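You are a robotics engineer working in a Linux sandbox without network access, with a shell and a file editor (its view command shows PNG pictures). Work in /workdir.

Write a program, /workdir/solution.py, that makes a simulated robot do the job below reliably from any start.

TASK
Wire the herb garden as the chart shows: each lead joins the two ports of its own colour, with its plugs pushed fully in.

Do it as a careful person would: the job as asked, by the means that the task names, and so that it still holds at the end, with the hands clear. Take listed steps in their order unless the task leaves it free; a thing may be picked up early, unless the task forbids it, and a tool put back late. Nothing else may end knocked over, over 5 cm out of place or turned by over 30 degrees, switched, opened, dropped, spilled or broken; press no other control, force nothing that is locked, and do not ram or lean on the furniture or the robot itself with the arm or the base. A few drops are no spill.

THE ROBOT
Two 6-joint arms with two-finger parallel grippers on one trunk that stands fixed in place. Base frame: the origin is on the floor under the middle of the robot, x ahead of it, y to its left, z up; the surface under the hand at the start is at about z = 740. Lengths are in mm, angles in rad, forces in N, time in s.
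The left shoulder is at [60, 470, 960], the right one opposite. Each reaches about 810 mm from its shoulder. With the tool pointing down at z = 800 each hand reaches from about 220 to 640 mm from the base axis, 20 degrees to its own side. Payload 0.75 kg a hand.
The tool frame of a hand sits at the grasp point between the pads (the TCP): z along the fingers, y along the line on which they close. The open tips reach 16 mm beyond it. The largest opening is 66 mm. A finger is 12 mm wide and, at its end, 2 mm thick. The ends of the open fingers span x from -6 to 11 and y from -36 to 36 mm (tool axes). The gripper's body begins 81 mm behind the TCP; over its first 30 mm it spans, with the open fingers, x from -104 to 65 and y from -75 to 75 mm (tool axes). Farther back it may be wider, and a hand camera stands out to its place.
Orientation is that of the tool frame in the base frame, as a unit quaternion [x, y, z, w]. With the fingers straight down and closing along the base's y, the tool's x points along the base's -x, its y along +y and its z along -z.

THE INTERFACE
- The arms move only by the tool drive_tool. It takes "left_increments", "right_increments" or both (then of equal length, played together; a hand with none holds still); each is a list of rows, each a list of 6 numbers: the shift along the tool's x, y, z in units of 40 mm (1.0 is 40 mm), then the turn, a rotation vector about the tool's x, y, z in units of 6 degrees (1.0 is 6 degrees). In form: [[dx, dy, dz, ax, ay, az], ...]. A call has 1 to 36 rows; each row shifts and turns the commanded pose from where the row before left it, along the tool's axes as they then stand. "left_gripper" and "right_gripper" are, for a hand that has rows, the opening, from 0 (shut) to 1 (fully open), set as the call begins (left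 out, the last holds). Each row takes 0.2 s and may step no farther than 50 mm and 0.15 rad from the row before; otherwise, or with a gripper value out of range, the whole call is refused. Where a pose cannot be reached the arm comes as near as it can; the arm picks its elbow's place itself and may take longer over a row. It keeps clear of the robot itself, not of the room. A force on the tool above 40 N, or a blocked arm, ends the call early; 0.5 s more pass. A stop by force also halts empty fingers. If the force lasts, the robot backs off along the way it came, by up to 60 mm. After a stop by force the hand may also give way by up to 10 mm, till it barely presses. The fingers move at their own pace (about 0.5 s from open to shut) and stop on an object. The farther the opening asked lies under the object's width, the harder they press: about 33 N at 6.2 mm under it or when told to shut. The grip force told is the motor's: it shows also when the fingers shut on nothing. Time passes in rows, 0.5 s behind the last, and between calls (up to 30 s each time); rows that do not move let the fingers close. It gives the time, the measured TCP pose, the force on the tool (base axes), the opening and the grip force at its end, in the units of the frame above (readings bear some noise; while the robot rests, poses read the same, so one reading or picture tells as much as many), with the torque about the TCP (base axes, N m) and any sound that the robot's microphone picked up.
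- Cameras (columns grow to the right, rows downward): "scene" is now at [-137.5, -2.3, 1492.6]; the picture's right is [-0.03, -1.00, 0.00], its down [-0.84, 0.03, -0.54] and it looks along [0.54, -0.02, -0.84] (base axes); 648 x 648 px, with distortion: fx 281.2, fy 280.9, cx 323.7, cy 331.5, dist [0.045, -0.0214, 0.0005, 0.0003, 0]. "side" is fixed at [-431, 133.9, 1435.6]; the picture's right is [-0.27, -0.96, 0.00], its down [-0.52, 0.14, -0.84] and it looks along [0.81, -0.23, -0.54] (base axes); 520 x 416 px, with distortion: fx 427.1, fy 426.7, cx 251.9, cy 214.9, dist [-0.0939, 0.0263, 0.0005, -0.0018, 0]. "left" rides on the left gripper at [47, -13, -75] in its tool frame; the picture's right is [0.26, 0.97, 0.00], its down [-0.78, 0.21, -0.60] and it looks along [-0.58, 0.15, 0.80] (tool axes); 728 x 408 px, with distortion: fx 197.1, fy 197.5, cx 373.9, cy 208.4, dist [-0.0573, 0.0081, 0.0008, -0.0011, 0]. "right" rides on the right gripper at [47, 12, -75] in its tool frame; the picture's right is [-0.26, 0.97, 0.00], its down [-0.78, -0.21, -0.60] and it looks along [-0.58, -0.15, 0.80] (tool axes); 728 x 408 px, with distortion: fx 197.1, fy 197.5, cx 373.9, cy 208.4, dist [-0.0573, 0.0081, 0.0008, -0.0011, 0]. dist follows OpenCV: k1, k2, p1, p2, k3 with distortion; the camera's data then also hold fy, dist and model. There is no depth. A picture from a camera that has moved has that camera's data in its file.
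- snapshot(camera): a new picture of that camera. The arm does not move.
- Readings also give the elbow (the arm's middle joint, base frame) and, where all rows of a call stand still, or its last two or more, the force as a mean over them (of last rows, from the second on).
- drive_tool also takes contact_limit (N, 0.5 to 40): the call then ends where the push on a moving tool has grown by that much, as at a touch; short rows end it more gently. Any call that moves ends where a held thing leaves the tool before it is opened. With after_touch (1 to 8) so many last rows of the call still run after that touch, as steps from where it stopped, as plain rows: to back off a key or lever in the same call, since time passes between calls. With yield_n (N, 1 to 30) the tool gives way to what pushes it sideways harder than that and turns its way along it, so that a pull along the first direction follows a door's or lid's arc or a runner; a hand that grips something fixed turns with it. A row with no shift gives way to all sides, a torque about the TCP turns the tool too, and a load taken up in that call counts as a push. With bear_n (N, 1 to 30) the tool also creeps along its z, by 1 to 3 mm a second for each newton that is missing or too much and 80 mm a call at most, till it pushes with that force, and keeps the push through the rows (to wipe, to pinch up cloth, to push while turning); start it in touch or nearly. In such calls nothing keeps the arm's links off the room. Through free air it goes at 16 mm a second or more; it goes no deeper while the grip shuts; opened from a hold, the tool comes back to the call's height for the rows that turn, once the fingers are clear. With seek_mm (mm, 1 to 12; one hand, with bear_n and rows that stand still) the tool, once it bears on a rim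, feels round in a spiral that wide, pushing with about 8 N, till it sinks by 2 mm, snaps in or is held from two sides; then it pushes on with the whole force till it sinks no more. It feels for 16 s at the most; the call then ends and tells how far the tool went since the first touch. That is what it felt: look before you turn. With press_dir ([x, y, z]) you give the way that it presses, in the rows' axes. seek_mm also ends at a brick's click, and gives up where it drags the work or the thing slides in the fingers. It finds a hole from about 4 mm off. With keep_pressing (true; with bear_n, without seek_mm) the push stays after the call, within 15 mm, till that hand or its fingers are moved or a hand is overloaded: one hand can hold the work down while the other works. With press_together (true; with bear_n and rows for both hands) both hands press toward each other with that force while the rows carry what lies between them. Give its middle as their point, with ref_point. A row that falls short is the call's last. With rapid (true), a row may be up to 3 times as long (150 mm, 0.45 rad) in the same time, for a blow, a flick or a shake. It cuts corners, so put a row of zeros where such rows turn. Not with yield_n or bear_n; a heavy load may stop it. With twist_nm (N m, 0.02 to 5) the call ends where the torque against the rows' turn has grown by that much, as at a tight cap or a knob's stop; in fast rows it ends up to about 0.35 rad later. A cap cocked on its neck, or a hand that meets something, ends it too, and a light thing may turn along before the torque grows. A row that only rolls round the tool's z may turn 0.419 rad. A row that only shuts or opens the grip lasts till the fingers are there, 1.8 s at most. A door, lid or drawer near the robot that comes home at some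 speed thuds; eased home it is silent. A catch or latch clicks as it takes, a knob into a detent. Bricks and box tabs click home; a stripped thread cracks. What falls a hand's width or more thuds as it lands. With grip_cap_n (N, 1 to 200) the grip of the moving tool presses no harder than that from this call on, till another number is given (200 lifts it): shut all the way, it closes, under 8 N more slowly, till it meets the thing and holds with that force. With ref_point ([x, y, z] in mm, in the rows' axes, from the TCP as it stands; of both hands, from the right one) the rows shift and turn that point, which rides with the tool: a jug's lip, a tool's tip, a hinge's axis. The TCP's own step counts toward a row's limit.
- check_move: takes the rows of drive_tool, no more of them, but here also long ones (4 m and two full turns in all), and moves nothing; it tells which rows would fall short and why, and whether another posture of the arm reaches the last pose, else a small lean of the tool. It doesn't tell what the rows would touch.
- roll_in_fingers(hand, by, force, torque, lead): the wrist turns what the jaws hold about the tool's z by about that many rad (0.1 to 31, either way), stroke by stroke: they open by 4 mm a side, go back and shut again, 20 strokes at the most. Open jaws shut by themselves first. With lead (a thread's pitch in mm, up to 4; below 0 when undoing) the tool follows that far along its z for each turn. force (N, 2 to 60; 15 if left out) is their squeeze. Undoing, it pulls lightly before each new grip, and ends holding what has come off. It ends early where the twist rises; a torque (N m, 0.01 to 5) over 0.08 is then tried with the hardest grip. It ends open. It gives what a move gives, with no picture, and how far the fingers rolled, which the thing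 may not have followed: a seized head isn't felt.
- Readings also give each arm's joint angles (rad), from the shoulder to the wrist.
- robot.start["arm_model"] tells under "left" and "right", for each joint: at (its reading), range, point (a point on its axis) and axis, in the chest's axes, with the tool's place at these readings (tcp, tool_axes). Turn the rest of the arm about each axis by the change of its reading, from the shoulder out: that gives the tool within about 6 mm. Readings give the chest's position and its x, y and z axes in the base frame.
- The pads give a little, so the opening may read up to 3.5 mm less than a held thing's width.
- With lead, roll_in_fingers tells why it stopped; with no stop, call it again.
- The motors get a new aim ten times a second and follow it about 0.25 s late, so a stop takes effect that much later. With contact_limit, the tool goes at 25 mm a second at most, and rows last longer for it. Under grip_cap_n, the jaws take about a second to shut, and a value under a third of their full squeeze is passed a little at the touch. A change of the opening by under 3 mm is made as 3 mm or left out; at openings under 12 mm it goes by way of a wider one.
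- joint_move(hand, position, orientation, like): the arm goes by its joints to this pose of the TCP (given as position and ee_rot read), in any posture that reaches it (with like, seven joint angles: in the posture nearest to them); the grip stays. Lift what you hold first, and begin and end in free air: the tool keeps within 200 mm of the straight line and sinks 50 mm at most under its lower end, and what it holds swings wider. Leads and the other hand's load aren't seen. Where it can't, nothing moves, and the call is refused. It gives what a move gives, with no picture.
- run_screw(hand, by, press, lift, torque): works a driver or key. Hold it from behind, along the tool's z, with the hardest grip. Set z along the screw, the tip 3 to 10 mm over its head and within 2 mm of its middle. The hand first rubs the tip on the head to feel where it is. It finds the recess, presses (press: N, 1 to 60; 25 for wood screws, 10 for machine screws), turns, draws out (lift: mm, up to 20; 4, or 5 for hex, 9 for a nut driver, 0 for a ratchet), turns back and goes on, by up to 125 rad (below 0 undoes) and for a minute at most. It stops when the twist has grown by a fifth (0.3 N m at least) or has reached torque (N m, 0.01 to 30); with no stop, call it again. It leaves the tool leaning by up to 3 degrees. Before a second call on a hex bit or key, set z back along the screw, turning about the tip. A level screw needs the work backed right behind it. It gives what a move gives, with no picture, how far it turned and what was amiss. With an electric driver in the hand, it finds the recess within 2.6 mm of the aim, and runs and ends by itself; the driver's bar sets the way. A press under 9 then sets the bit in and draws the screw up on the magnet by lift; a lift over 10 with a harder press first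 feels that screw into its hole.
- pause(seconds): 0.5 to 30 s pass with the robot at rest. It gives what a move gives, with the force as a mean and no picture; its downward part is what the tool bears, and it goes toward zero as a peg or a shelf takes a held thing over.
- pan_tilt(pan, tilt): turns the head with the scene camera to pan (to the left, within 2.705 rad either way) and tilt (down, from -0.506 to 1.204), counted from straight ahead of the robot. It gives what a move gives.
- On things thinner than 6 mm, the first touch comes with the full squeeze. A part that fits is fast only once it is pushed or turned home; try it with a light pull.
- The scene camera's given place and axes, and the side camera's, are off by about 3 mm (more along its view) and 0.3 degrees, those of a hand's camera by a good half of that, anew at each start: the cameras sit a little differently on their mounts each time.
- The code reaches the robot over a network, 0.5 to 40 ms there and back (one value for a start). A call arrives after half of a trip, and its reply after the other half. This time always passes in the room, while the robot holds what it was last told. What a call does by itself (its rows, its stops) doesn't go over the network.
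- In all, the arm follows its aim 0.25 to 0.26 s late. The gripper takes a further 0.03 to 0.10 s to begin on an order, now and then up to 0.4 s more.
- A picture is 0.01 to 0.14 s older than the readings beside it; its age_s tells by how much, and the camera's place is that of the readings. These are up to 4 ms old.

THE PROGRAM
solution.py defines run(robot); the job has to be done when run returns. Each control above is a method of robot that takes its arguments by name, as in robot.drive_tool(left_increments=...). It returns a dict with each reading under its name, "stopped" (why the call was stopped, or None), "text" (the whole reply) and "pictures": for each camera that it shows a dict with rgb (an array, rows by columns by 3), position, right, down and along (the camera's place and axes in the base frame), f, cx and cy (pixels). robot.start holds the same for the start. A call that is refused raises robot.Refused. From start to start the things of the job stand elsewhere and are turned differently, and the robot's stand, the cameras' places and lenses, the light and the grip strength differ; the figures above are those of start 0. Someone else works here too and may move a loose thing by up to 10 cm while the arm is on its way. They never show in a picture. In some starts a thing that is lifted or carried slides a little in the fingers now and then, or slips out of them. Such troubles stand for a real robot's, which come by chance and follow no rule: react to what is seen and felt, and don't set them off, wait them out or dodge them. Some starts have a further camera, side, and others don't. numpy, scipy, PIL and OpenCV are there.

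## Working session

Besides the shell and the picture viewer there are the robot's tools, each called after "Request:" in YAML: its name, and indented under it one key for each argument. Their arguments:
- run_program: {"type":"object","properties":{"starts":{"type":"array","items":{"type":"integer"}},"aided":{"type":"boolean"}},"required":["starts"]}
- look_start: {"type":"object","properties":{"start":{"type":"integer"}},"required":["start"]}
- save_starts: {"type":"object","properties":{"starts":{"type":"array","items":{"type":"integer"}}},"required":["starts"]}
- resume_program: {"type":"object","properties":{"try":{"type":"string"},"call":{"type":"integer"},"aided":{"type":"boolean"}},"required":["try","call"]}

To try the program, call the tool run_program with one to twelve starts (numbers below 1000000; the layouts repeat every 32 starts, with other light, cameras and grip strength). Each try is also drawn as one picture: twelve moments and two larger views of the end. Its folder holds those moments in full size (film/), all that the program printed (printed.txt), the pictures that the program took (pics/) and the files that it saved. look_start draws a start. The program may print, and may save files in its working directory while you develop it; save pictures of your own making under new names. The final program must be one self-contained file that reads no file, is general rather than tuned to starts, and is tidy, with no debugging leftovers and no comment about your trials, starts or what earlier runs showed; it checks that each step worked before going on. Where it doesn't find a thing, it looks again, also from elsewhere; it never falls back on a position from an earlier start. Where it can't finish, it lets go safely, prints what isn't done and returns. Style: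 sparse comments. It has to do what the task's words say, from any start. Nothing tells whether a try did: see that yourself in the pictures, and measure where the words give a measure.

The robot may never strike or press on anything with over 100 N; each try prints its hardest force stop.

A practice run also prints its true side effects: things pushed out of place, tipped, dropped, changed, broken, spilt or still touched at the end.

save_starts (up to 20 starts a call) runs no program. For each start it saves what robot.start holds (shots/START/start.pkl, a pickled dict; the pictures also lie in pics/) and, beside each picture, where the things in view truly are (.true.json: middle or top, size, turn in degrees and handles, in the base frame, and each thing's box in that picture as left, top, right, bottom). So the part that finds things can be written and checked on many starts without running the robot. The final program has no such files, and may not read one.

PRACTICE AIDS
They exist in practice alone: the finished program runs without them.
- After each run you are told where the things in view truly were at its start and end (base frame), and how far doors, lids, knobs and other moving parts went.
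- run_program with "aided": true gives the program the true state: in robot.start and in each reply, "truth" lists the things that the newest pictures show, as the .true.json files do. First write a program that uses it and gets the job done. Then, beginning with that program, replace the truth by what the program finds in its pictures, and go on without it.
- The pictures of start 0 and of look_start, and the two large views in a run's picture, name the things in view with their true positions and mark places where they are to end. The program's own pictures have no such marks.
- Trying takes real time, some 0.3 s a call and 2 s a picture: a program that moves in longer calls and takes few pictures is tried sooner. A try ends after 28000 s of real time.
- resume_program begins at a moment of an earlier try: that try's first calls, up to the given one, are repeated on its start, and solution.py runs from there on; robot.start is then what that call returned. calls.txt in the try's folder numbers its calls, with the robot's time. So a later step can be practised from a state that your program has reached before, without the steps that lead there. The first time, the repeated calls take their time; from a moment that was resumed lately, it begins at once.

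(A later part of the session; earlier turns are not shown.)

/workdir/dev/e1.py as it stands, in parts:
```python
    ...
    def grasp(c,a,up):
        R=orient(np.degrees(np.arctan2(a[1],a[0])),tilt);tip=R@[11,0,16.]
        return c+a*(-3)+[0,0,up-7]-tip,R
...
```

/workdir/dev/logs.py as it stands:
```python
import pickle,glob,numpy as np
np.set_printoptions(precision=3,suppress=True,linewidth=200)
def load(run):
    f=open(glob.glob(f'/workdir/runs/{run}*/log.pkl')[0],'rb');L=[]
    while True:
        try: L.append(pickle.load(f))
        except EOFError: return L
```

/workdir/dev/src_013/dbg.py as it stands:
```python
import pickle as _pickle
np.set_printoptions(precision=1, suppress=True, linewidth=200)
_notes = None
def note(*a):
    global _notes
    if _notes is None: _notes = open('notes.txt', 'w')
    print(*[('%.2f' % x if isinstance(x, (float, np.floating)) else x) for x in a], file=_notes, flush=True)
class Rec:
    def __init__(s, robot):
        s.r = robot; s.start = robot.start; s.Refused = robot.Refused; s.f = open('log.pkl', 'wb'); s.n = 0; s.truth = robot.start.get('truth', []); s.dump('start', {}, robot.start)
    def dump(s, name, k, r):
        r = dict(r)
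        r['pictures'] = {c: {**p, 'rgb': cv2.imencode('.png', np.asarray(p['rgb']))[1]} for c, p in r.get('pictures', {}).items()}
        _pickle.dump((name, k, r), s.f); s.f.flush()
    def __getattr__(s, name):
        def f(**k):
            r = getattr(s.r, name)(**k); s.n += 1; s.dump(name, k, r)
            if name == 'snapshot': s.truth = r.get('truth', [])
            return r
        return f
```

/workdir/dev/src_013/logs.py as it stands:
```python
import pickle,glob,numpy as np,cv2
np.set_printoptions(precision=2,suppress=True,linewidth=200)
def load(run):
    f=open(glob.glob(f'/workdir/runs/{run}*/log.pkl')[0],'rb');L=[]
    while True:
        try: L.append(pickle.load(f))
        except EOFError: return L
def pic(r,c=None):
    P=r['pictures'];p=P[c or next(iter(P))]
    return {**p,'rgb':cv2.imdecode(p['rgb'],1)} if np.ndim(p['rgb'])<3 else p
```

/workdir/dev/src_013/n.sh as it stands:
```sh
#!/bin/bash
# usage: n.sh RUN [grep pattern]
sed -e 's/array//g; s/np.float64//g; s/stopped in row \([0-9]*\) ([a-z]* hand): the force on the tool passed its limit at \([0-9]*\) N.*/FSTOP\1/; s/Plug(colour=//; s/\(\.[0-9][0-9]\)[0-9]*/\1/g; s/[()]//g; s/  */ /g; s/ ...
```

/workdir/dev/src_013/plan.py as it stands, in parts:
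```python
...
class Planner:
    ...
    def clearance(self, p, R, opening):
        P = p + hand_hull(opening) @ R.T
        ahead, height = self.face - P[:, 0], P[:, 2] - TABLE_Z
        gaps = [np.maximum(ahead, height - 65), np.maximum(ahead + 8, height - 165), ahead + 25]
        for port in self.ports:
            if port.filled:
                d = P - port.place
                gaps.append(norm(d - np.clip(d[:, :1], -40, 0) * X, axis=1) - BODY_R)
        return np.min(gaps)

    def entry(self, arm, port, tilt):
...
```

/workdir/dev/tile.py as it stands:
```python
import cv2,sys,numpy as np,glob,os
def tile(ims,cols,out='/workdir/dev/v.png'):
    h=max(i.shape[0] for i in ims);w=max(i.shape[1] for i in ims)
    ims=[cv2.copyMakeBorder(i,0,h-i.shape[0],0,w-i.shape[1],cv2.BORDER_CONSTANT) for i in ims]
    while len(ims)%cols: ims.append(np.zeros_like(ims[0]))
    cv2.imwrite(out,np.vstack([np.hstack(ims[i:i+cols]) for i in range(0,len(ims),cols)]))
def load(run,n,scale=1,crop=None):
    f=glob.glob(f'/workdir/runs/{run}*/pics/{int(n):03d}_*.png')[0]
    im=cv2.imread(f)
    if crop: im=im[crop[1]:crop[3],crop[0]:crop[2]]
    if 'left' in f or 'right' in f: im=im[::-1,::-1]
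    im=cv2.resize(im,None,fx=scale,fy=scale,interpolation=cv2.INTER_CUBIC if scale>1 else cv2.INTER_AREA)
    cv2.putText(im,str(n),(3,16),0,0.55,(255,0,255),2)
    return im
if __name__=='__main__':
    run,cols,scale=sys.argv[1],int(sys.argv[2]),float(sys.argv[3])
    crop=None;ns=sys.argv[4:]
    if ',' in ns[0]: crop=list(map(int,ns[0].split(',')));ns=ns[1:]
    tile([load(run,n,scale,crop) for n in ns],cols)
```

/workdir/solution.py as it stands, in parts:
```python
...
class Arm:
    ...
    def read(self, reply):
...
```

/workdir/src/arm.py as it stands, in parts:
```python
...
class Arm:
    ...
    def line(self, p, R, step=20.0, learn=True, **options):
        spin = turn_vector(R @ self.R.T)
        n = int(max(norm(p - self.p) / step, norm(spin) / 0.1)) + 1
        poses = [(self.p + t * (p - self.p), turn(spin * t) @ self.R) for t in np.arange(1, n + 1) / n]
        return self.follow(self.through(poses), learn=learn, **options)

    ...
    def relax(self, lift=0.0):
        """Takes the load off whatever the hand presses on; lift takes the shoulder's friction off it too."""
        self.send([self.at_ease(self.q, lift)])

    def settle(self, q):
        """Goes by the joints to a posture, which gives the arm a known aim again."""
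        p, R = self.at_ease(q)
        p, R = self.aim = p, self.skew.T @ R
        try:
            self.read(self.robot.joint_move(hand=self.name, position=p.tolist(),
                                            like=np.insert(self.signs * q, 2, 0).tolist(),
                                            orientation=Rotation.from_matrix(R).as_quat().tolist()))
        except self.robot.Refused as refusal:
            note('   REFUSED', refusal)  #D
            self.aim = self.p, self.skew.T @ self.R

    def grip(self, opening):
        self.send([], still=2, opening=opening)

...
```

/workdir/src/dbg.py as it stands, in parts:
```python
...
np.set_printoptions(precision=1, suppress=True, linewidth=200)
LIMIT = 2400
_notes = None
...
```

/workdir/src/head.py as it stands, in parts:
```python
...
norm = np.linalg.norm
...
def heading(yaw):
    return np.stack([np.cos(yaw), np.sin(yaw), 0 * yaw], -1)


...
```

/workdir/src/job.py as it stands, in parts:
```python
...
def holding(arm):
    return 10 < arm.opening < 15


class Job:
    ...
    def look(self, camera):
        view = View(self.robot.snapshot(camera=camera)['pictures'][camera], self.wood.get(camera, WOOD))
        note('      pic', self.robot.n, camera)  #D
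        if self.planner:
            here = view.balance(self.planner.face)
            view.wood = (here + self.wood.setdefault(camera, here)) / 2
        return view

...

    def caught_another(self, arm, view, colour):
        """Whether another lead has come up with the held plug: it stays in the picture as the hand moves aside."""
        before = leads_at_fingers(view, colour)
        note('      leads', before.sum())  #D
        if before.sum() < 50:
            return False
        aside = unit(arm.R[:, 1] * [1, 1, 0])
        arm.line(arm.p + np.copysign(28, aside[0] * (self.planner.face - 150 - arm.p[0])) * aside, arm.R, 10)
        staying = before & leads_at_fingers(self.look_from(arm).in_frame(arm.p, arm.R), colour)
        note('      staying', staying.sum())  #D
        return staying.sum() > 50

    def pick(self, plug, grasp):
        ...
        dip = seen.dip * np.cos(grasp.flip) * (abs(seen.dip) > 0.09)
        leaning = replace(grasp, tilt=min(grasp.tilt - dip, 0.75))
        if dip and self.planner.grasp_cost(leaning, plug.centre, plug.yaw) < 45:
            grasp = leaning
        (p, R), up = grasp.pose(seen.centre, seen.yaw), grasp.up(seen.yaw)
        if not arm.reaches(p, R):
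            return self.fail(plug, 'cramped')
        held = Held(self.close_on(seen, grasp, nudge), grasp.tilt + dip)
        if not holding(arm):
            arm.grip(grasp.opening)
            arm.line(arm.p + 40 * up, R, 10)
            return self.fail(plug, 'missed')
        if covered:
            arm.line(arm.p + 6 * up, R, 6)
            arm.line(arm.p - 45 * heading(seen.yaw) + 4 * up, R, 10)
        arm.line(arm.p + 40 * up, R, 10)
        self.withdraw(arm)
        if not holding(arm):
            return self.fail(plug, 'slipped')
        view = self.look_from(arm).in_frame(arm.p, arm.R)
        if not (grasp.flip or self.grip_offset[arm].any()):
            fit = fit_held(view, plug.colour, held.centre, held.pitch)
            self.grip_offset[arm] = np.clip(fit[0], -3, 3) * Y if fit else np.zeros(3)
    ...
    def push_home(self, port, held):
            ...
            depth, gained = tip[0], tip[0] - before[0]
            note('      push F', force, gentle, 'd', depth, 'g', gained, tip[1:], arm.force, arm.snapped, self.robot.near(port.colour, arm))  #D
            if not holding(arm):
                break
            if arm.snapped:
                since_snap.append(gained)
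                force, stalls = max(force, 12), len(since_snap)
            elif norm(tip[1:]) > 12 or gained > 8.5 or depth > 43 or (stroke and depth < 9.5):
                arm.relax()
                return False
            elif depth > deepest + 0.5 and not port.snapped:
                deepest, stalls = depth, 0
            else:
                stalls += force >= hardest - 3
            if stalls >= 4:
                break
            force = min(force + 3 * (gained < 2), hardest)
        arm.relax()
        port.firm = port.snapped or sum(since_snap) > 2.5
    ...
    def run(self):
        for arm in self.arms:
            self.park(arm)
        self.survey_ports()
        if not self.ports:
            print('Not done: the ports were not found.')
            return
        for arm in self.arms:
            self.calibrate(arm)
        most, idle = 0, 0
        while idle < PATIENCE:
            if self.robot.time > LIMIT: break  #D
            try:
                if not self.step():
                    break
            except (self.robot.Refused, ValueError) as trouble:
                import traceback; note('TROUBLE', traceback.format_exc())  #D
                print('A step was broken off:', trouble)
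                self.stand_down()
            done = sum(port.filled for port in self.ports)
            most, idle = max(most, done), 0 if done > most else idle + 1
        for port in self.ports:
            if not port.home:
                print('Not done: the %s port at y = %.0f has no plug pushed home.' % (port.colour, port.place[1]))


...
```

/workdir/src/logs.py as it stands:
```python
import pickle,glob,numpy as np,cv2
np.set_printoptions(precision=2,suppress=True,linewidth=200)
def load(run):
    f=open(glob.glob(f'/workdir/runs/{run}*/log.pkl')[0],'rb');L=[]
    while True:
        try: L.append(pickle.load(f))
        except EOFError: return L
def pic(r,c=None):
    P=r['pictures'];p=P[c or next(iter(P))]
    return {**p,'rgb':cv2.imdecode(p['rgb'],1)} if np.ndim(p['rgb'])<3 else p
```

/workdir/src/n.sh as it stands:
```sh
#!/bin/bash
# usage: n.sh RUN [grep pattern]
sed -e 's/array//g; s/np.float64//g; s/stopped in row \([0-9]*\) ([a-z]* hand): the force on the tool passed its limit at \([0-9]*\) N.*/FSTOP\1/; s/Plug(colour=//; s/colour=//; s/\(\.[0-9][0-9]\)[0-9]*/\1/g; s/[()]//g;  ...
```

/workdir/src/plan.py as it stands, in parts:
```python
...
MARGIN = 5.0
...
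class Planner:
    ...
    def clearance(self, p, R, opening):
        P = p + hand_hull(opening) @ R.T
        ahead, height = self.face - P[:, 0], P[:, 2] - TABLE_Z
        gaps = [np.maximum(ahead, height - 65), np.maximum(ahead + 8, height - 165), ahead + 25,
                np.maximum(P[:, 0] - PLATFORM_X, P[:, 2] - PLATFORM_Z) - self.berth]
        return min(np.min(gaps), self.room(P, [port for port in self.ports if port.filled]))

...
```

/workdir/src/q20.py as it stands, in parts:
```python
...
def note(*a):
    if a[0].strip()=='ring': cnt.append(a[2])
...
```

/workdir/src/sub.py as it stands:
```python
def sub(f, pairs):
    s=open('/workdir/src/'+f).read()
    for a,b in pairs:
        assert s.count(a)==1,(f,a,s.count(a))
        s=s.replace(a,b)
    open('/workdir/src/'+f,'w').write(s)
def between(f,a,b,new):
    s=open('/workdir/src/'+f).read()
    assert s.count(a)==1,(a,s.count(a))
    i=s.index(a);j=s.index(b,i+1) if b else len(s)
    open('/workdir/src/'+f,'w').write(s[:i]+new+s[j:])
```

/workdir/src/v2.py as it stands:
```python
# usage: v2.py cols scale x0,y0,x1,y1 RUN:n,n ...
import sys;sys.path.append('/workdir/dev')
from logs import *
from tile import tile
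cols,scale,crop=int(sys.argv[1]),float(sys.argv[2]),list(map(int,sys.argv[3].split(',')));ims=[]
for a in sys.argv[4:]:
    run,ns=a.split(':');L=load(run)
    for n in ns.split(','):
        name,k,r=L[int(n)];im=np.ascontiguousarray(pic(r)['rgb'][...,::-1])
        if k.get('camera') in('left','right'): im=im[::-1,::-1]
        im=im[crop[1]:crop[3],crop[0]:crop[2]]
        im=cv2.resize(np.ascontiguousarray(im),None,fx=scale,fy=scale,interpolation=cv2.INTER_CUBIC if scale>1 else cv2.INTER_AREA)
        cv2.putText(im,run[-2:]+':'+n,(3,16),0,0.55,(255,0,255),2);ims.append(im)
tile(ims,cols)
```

```bash
cd /workdir/src; python3 v2.py 3 2 250,120,470,330 030_start270:369,398,490,512,542,572
```

```text
(no output)
```

View /workdir/dev/v.png

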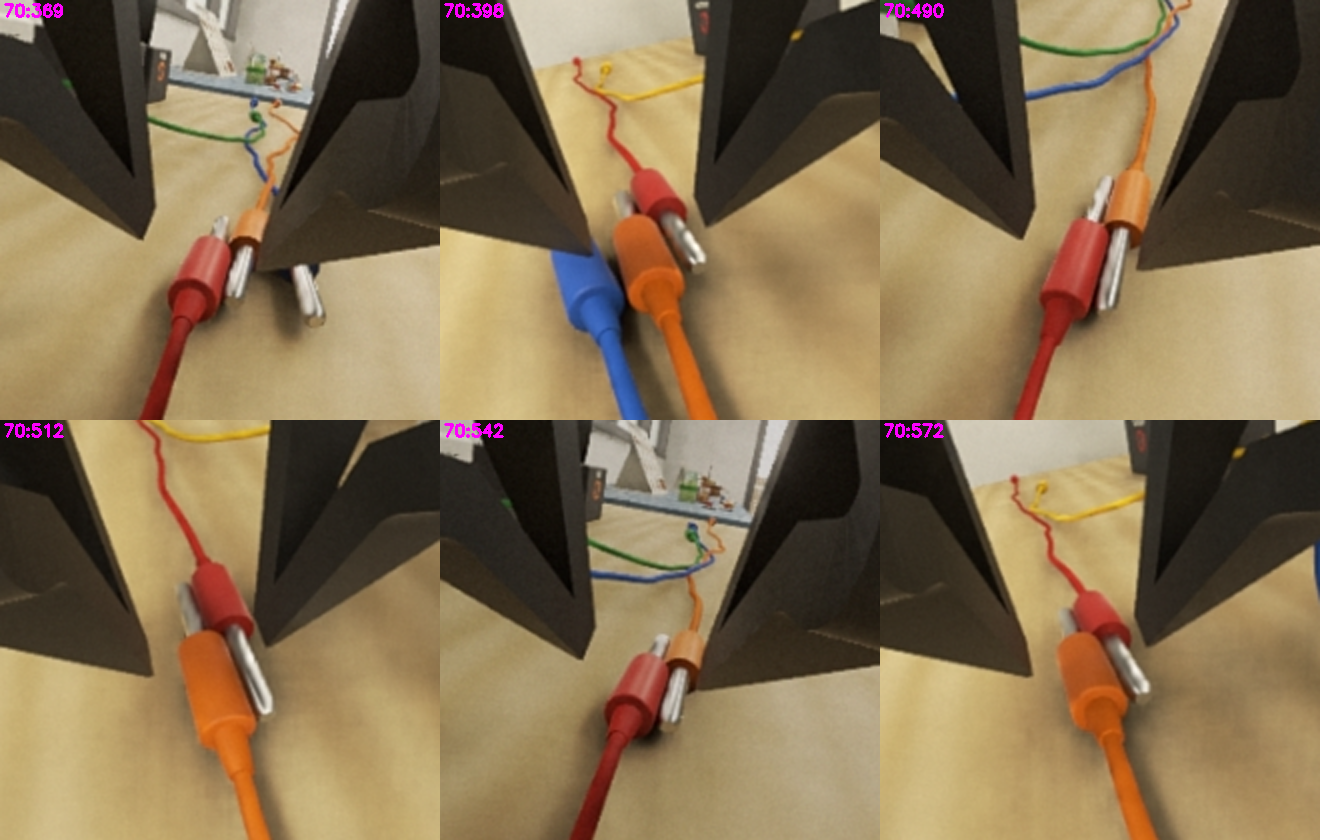

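```bash
cd /workdir/runs; for d in 02[4-9]_* 030_*; do awk -v d=$d '/^ +shut/{s=$2} /fingers blocked/{b=$3} /FAIL .* missed/{printf "%s:%s(b%s) ", substr(d,1,3) substr(d,10), s, b}' $d/notes.txt; done | fold -w 200; echo; grep -c "^PLUG" 030_start270/notes.txt; grep -n "" 030_start270/calls.txt | sed -n '350,357p' | cut -c1-120
```

```text
024203:3.40(b59.71) 024204:0.00(b0.00) 024206:20.70(b0.00) 024212:18.80(b0.00) 025212:18.80(b0.00) 025216:17.70(b0.00) 025217:19.00(b0.00) 025217:0.00(b0.00) 025220:0.00(b0.00) 025220:0.00(b0.00) 0252
20:0.00(b0.00) 025220:0.00(b0.00) 026224:5.00(b34.28) 026225:26.60(b83.69) 026227:0.00(b69.43) 026227:0.00(b55.38) 026233:18.80(b93.11) 026234:0.00(b71.04) 028238:2.60(b0.00) 028250:0.00(b87.71) 02825
1:18.80(b0.00) 028251:18.20(b0.00) 028254:0.00(b16.81) 028254:0.00(b12.78) 028254:0.00(b13.49) 028254:0.00(b11.53) 028254:0.00(b17.56) 028254:0.00(b8.93) 029257:0.00(b81.14) 029264:0.00(b102.09) 03026
3:0.00(b62.76) 030266:18.90(b0.05) 030270:18.70(b0.00) 030270:18.80(b109.83) 030270:18.80(b0.00) 030270:18.80(b0.00) 030270:18.80(b0.00) 030270:18.80(b0.00) 030270:18.80(b0.00) 030270:18.90(b0.00) 030
270:18.80(b0.00) 030270:18.50(b0.00) 030276:18.70(b0.00) 
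18
350:350 449.4 s snapshot
351:351 451.1 s drive_tool
352:352 452.0 s drive_tool
353:353 456.6 s drive_tool
354:354 457.4 s joint_move
355:355 457.4 s snapshot
356:356 463.0 s drive_tool
357:357 464.0 s drive_tool
```

```bash
cd /workdir/src; python3 - <<'E'
from sub import *
sub('job.py',[
("""    def caught_another(self, arm, view, colour):
""","""    def draw_clear(self, plug, grasp):
        \"\"\"Takes a plug by its tail and draws it back from another one that lies along it.\"\"\"
        arm, back, up = grasp.arm, -heading(plug.yaw), grasp.up(plug.yaw)
        tail, R = arm.p + (27 + grasp.along) * back + up, arm.R
        arm.grip(arm.opening + 6)
        if self.planner.clearance(tail + 45 * back, R, grasp.opening) > MARGIN:
            arm.line(tail, R, 5, learn=False)
            arm.grip(0)
            note('      tail', arm.opening)  #D
            arm.line(tail + 45 * back + 3 * up, R, 10, learn=False)
            arm.grip(grasp.opening)

    def caught_another(self, arm, view, colour):
"""),
("""        if not holding(arm):
            arm.grip(grasp.opening)
            arm.line(arm.p + 40 * up, R, 10)
""","""        if not holding(arm):
            if arm.opening > 15:
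                self.draw_clear(seen, grasp)
            else:
                arm.grip(grasp.opening)
            arm.line(arm.p + 40 * up, R, 10)
"""),
("""                arm.relax()
                return False
""","""                if port.filled:
                    break
                arm.relax()
                return False
"""),
])
E
sh mk
```

```text
(no output)
```

Request:
resume_program:
  try: "030_start270"
  call: 354
  aided: true

```text
start 270: the program ran to its end; ended at 1580 s after 806 calls; force stops 2, the hardest at 40 N; side effects: none; picture: runs/031_start270/film.png
truly, at the start (base frame, mm): red lead middle [354.0, -3.0, 744.0]; red plug middle [361.0, 298.0, 747.0], turned 177.0 degrees; red plug middle [346.0, -304.0, 747.0], turned -2.0 degrees; yellow lead middle [443.0, -52.0, 744.0]; yellow plug middle [437.0, 160.0, 747.0], turned 3.0 degrees; yellow plug middle [435.0, -264.0, 747.0], turned 176.0 degrees; green lead middle [465.0, 95.0, 744.0]; green plug middle [470.0, 294.0, 747.0], turned 178.0 degrees; green plug middle [459.0, -105.0, 747.0], turned -3.0 degrees; blue lead middle [348.0, -218.0, 743.0]; blue plug middle [328.0, 66.0, 747.0], turned -7.0 degrees; blue plug middle [386.0, -503.0, 747.0], turned -176.0 degrees; orange lead middle [352.0, 108.0, 744.0]; orange plug middle [318.0, 422.0, 747.0], turned -175.0 degrees; orange plug middle [384.0, -206.0, 747.0], turned 1.0 degrees
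truly, at the end (base frame, mm): red lead middle [364.0, 118.0, 762.0]; red plug middle [501.0, 300.0, 782.0], turned 90.0 degrees; red plug middle [501.0, -8.0, 782.0], turned 90.0 degrees; yellow lead middle [426.0, 151.0, 765.0]; yellow plug middle [501.0, 165.0, 782.0], turned 90.0 degrees; yellow plug middle [501.0, 34.0, 782.0], turned 91.0 degrees; green lead middle [402.0, -217.0, 764.0]; green plug middle [501.0, -134.0, 782.0], turned 89.0 degrees; green plug middle [501.0, -240.0, 782.0], turned 91.0 degrees; blue lead middle [378.0, -213.0, 759.0]; blue plug middle [501.0, -50.0, 782.0], turned 88.0 degrees; blue plug middle [501.0, -330.0, 782.0], turned -100.0 degrees; orange lead middle [365.0, -288.0, 759.0]; orange plug middle [501.0, -92.0, 782.0], turned 84.0 degrees; orange plug middle [501.0, -430.0, 782.0], turned -90.0 degrees
Not done: the yellow port at y = 34 has no plug pushed home.
Not done: the green port at y = -136 has no plug pushed home.
```

```bash
cd /workdir/src; W=150 ./n.sh 031_start270 'PLUG|MOVE|DRAW|FAIL|SEARCH|TROUBLE|VISIT|tail|shut|^ (red|orange) ' | head -50
```

```text
 red [1.27, [363., 555.], 90, 1.13, [355.5, -35. ], 270] [359, 556, 747, 83, 352, -43, 747, 87]
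 orange [1.1, [359., -681.], 270, 0.66, [344.5, -70. ], 85, 0.34, [365., 227.], 90] [341, -58, 747, 92, 356, -684, 747, 91]
DRAW 'yellow' [391. 364. 747.] 79 left [15. 0. 0.] [392. 458. 747.] t 497.30
 shut 12.60 [4.8 0. 12.5]
 red [1.28, [363., 556.], 90, 1.13, [356.5, -33.5], 270] [359, 556, 747, 83, 352, -43, 747, 87]
 orange [1.11, [359., -681.], 270, 0.69, [345.5, -69.5], 85, 0.25, [344. , -253.5], 65] [341, -58, 747, 92, 356, -684, 747, 91]
DRAW 'green' [379. -438. 747.] 285 right [15. 0. 0.] [410. -532. 747.] t 545.50
 shut 12.70 [4.2 0. 10.5]
 red [1.28, [363., 555.], 90, 1.12, [356.5, -33.5], 270] [359, 556, 747, 83, 353, -43, 747, 82]
 orange [1.09, [359., -681.], 265, 0.9, [347., -70.], 85, 0.27, [336.5, -233.5], 69] [342, -57, 747, 92, 356, -684, 747, 89]
PLUG 'blue' [327.5 -68.5 747. ] 99 right [30. 0. 12.] [510. -52. 782.] t 597.10
 shut 0.00 [6.9 -0.6 28.2]
 FAIL blue missed
 red [1.25, [363., 555.], 90, 1.25, [357.5, -32. ], 265] [359, 557, 747, 88, 355, -44, 747, 90]
 orange [1.22, [345., -62.], 85, 1.11, [359., -680.], 270, 0.11, [333. , -443.5], 110] [341, -52, 747, 91, 356, -682, 747, 61]
MOVE 'blue' [325. -67.5 747. ] 100 right [15. 0. 0.] None t 637.40
 shut 12.70 [4.6 -0.6 11.9]
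 red [1.26, [363., 555.], 90, 1.26, [359. , -33.5], 270] [359, 557, 747, 88, 355, -44, 747, 91]
 orange [1.21, [345. , -63.5], 90, 1.05, [357. , -678.5], 270, 0.39, [366. , -225.5], 80] [341, -52, 747, 94, 355, -682, 747, 90]
PLUG 'blue' [327. -11. 747.] 90 right [30. 0. 12.] [510. -52. 782.] t 678.90
 shut 12.70 [1.4 -0.6 18.5]
 red [1.27, [363., 555.], 90, 1.27, [359. , -33.5], 270] [359, 557, 747, 88, 355, -44, 747, 91]
 orange [1.23, [345., -65.], 95, 1.14, [357. , -678.5], 270, 0.45, [361., -199.], 280] [342, -53, 747, 96, 355, -682, 747, 90]
MOVE 'green' [427. -483.5 747. ] 274 right [15. 0. 0.] None t 776.40
 shut 12.60 [4.8 -1.3 14. ]
 red [1.28, [359. , -33.5], 270, 1.27, [363., 555.], 90] [359, 557, 747, 88, 355, -44, 747, 91]
 orange [1.19, [346.5, -65. ], 95, 1.08, [358.5, -678.5], 275, 0.37, [353., -494.], 100] [342, -53, 747, 97, 356, -682, 747, 90]
PLUG 'red' [359. -33.5 747. ] 270 left [37. 0. -18.] [510. -8. 782.] t 829.80
 shut 12.70 [0.7 -0.6 18.9]
 red [1.29, [361., 501.], 85] [358, 503, 747, 83, 501, -8, 782, 0]
 orange [1.23, [345., -64.], 100, 1.09, [358.5, -680. ], 275, 0.38, [353. , -494.5], 100] [340, -53, 747, 100, 356, -682, 747, 90]
PLUG 'orange' [345. -64. 747.] 100 right [30. 0. 6.] [510. -92. 782.] t 931.10
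 shut 12.60 [-0.5 -1.3 19.6]
 red [1.3, [361., 501.], 85] [358, 503, 747, 83, 501, -8, 782, 0]
 orange [1.14, [358.5, -639.5], 270, 0.41, [394.5, -195. ], 249] [501, -92, 782, 164, 356, -645, 747, 87]
PLUG 'blue' [383.5 -519.5 747. ] 285 right [30. 0. -12.] [510. -332. 782.] t 1016.10
 shut 12.60 [-0.6 -1.5 20. ]
 red [1.28, [361., 501.], 85] [358, 503, 747, 83, 501, -8, 782, 0]
 orange [0.99, [358. , -636.5], 270, 0.28, [393. , -184.5], 246] [501, -92, 782, 170, 355, -642, 747, 90]
PLUG 'red' [361. 501. 747.] 85 left [30. 0. 6.] [510. 302. 782.] t 1097.80
 shut 12.60 [-1.7 -0.7 18.5]
 orange [0.99, [358. , -636.5], 270, 0.29, [393. , -184.5], 246] [501, -92, 782, 170, 355, -642, 747, 90]
PLUG 'orange' [358. -636.5 747. ] 270 right [30. 0. 18.] [510. -434. 782.] t 1175.00
 shut 12.50 [-1. -1.1 18. ]
PLUG 'green' [313. -445.5 747. ] 270 right [30. 0. -6.] [510. -242. 782.] t 1284.40
 shut 12.70 [-0.4 -0.8 19.7]
PLUG 'yellow' [407.5 406. 747. ] 99 left [30. 0. 0.] [510. 168. 782.] t 1370.60
 shut 12.60 [-3.1 -0.6 17.2]
SEARCH
MOVE 'yellow' [508.5 14.5 747. ] 195 left [30. -18. 180.] None t 1465.00
```

```bash
cd /workdir/src; python3 - <<'E'
from sub import *
sub('job.py',[
("""        most, idle = 0, 0
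""","""        self.look('scene')  #D
        for port in self.ports: port.filled = port.home = any(t['name'] == port.colour + ' plug' and t['centre'][2] > 775 and norm(port.place - t['centre']) < 25 for t in self.robot.truth)  #D
        most, idle = 0, 0
""")])
E
sed -i 's/^LIMIT = 2400/LIMIT = 1000/' dbg.py; sh mk; grep -E " 70[5-8]\.[0-9] s" /workdir/runs/030_start270/calls.txt
```

```text
526 706.5 s drive_tool
527 707.3 s joint_move
528 707.3 s snapshot
```

Request:
resume_program:
  try: "030_start270"
  call: 527
  aided: true

```text
start 270: the program ran to its end; ended at 1024 s after 224 calls; force stops 0; side effects: none; picture: runs/032_start270/film.png
truly, at the start (base frame, mm): red lead middle [354.0, -3.0, 744.0]; red plug middle [361.0, 298.0, 747.0], turned 177.0 degrees; red plug middle [346.0, -304.0, 747.0], turned -2.0 degrees; yellow lead middle [443.0, -52.0, 744.0]; yellow plug middle [437.0, 160.0, 747.0], turned 3.0 degrees; yellow plug middle [435.0, -264.0, 747.0], turned 176.0 degrees; green lead middle [465.0, 95.0, 744.0]; green plug middle [470.0, 294.0, 747.0], turned 178.0 degrees; green plug middle [459.0, -105.0, 747.0], turned -3.0 degrees; blue lead middle [348.0, -218.0, 743.0]; blue plug middle [328.0, 66.0, 747.0], turned -7.0 degrees; blue plug middle [386.0, -503.0, 747.0], turned -176.0 degrees; orange lead middle [352.0, 108.0, 744.0]; orange plug middle [318.0, 422.0, 747.0], turned -175.0 degrees; orange plug middle [384.0, -206.0, 747.0], turned 1.0 degrees
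truly, at the end (base frame, mm): red lead middle [365.0, 207.0, 750.0]; red plug middle [356.0, 501.0, 747.0], turned 172.0 degrees; red plug middle [501.0, -8.0, 782.0], turned 90.0 degrees; yellow lead middle [390.0, 164.0, 753.0]; yellow plug middle [388.0, 369.0, 747.0], turned 168.0 degrees; yellow plug middle [501.0, 34.0, 782.0], turned 90.0 degrees; green lead middle [383.0, -244.0, 753.0]; green plug middle [501.0, -134.0, 782.0], turned 89.0 degrees; green plug middle [376.0, -433.0, 747.0], turned -170.0 degrees; blue lead middle [371.0, -227.0, 750.0]; blue plug middle [501.0, -50.0, 782.0], turned 88.0 degrees; blue plug middle [376.0, -503.0, 747.0], turned -169.0 degrees; orange lead middle [369.0, -328.0, 751.0]; orange plug middle [501.0, -92.0, 782.0], turned 56.0 degrees; orange plug middle [354.0, -639.0, 747.0], turned -177.0 degrees
Not done: the red port at y = 302 has no plug pushed home.
Not done: the orange port at y = -434 has no plug pushed home.
Not done: the yellow port at y = 168 has no plug pushed home.
Not done: the green port at y = -242 has no plug pushed home.
Not done: the blue port at y = -332 has no plug pushed home.
```

```bash
cd /workdir/src; W=150 ./n.sh 032_start270 'PLUG|MOVE|DRAW|FAIL|SEARCH|TROUBLE|VISIT|tail|shut|CUT|^ (red|orange) ' | head -40; grep -n LIMIT dbg.py; diff job_028.py job.py
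```

```text
 red [1.24, [361.5, 555. ], 90, 1.17, [362.5, -35. ], 270, 0.44, [362.5, -9.5], 90] [359, 557, 747, 94, 358, -45, 747, 86]
 orange [1.21, [349. , -66.5], 90, 1.04, [357. , -680.5], 270, 0.32, [354.5, -194. ], 280] [347, -55, 747, 90, 355, -685, 747, 89]
PLUG 'red' [362.5 -35. 747. ] 270 left [37. 0. -18.] [510. -8. 782.] t 746.50
 shut 18.80 [-2. 0. 15.9]
 tail 2.10
 FAIL red missed
 red [1.32, [366.5, 586. ], 80, 1.19, [359., 8.], 265, 0.34, [356. , 557.5], 241] [364, 587, 747, 88, 354, -2, 747, 58]
 orange [1.31, [337. , -68.5], 100, 1.06, [357., -681.], 270, 0.33, [366.5, 214.5], 96] [332, -56, 747, 100, 355, -685, 747, 89]
PLUG 'red' [359. 8. 747.] 265 left [37. 0. -18.] [510. -8. 782.] t 798.40
 shut 12.50 [0.9 0. 20.3]
 red [1.31, [358.5, 499.5], 85, 0.21, [375., 114.], 105] [356, 501, 747, 82, 501, -8, 782, 0]
 orange [1.32, [337. , -68.5], 100, 1.08, [357., -681.], 270, 0.4, [354.5, -193.5], 280] [332, -56, 747, 100, 355, -685, 747, 89]
PLUG 'orange' [337. -68.5 747. ] 100 right [30. 0. 6.] [510. -92. 782.] t 940.00
 shut 12.70 [-0.6 0. 19.8]
3:LIMIT = 1000
279c279,280
<         for reach, trust, height in ((50, 0.05, 36), (25, 0.2, 16), (18, 0.3, None)):
---
>         widest = 70 if self.failed_at(plug.colour, plug.centre, 'moved') else 50
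>         for reach, trust, height in ((widest, 0.05, 36), (widest / 2, 0.2, 16), (18, 0.3, None)):
316a318,329
>     def draw_clear(self, plug, grasp):
>         """Takes a plug by its tail and draws it back from another one that lies along it."""
>         arm, back, up = grasp.arm, -heading(plug.yaw), grasp.up(plug.yaw)
>         tail, R = arm.p + (27 + grasp.along) * back + up, arm.R
>         arm.grip(arm.opening + 6)
>         if self.planner.clearance(tail + 45 * back, R, grasp.opening) > MARGIN:
>             arm.line(tail, R, 5, learn=False)
>             arm.grip(0)
>             note('      tail', arm.opening)  #D
>             arm.line(tail + 45 * back + 3 * up, R, 10, learn=False)
>             arm.grip(grasp.opening)
> 
321c334
<         if before.sum() < 40:
---
>         if before.sum() < 50:
327c340
<         return staying.sum() > 40
---
>         return staying.sum() > 50
345c358,361
<             arm.grip(grasp.opening)
---
>             if arm.opening > 15:
>                 self.draw_clear(seen, grasp)
>             else:
>                 arm.grip(grasp.opening)
450a467,468
>                 if port.filled:
>                     break
587c605,607
<         if outer and port.side * (planner.drawn_out(port) - plug.centre[1]) > 60:
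---
>         short = port.side * (planner.drawn_out(port) - plug.centre[1])
>         port.drawn |= outer and short < 60
>         if outer and short > (140 if port.drawn else 60):
649a670,671
>         self.look('scene')  #D
>         for port in self.ports: port.filled = port.home = any(t['name'] == port.colour + ' plug' and t['centre'][2] > 775 and norm(port.place - t['centre']) < 25 for t in self.robot.truth)  #D
```

```bash
cd /workdir/src; sed -i 's/^LIMIT = 1000/LIMIT = 2400/' dbg.py
python3 - <<'E'
import re
s=open('job.py').read()
s=s.replace("        self.look('scene')  #D\n","")
s=re.sub(r"        for port in self.ports: port.filled = port.home = any\(.*#D\n","",s)
open('job.py','w').write(s)
E
sh mk --final; cd ..; cp solution.py src/solution_final_a.py; wc -l solution.py; echo "long lines: $(awk 'length>120' solution.py | wc -l)"; echo "leftovers:"; grep -nE "note\(|#D|LIMIT|Rec\b|open\(|truth|pickle|traceback" solution.py; echo "comments:"; grep -n "#" solution.py
python3 - <<'E'
import ast,builtins
src=open('/workdir/solution.py').read(); t=ast.parse(src)
stored={n.id for n in ast.walk(t) if isinstance(n,ast.Name) and isinstance(n.ctx,ast.Store)}|{n.name for n in ast.walk(t) if isinstance(n,(ast.FunctionDef,ast.ClassDef))}|{a.arg for n in ast.walk(t) if isinstance(n,ast.arguments) for a in n.args+n.kwonlyargs+[x for x in (n.vararg,n.kwarg) if x]}|{(a.asname or a.name) for n in ast.walk(t) if isinstance(n,(ast.Import,ast.ImportFrom)) for a in n.names}|{n.name for n in ast.walk(t) if isinstance(n,ast.ExceptHandler)}
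loaded={n.id for n in ast.walk(t) if isinstance(n,ast.Name) and isinstance(n.ctx,ast.Load)}
attrs={n.attr for n in ast.walk(t) if isinstance(n,ast.Attribute)}
print('undefined',loaded-stored-set(dir(builtins))); print('unused',stored-loaded-attrs-{None})
E
tail -42 solution.py
```

```text
1657 solution.py
long lines: 0
leftovers:
comments:
55:# ---------------------------------------------------------------- pictures
57:# Hue and its spread in degrees, for the rings round the ports.
59:# Log colour ratios (red/green + i green/blue) of the leads, relative to the wooden top.
520:# ---------------------------------------------------------------- arms
524:COMPLIANCE = np.array([5.2, 3.6, 3.0, 10, 5, 10]) * 1e-6  # rad per N mm
721:# ---------------------------------------------------------------- planning
727:GRIP_AT = -7.0  # along the plug from its body's middle, so that the fingertips keep off the face
729:SPARE_LEAD = 290.0  # by which a lead is longer than the way between its ports
730:SPARE_TABLE = 240.0  # beyond the ends of the row
836:        self.berth = 8.0  # given to the robot's own platform
1002:# ---------------------------------------------------------------- the job
1004:PATIENCE = 18  # rounds without a further plug in
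1008:SURE = 2.2  # of a port's ring
1009:NARROW = 17.0  # an opening that just clears a plug
1045:    # ---- looking from afar
1152:    # ---- looking from close by
1210:    # ---- moving
1234:    # ---- picking and laying
1385:    # ---- plugging
1567:    # ---- deciding
undefined set()
unused {'refusal', '__init__', '_'}
        for port in doubtful:
            self.revisit(port)
        if doubtful or all(port.filled for port in self.ports):
            return bool(doubtful)
        if self.deal_with(self.survey_plugs([self.scene])):
            return True
        self.searches += 1
        return self.searches <= 4 and self.deal_with(self.survey_plugs(self.look_over_table()))

    def stand_down(self):
        for arm in self.arms:
            arm.settle(arm.q)
            if holding(arm):
                self.put_down_here(arm)
            self.park(arm)

    def run(self):
        for arm in self.arms:
            self.park(arm)
        self.survey_ports()
        if not self.ports:
            print('Not done: the ports were not found.')
            return
        for arm in self.arms:
            self.calibrate(arm)
        most, idle = 0, 0
        while idle < PATIENCE:
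            try:
                if not self.step():
                    break
            except (self.robot.Refused, ValueError) as trouble:
                print('A step was broken off:', trouble)
                self.stand_down()
            done = sum(port.filled for port in self.ports)
            most, idle = max(most, done), 0 if done > most else idle + 1
        for port in self.ports:
            if not port.home:
                print('Not done: the %s port at y = %.0f has no plug pushed home.' % (port.colour, port.place[1]))


def run(robot):
    Job(robot).run()
```

```bash
cd /workdir/src; python3 - <<'E'
from sub import *
sub('arm.py',[("except self.robot.Refused as refusal:","except self.robot.Refused:"),("note('   REFUSED', refusal)  #D","note('   REFUSED')  #D")])
E
sh mk --final; cd ..; diff solution.py src/solution_final_a.py; cp solution.py src/solution_final_a.py; md5sum solution.py
```

```text
691c691
<         except self.robot.Refused:
---
>         except self.robot.Refused as refusal:
532856f2e8fce7aef4452be5b1df7516  solution.py
```

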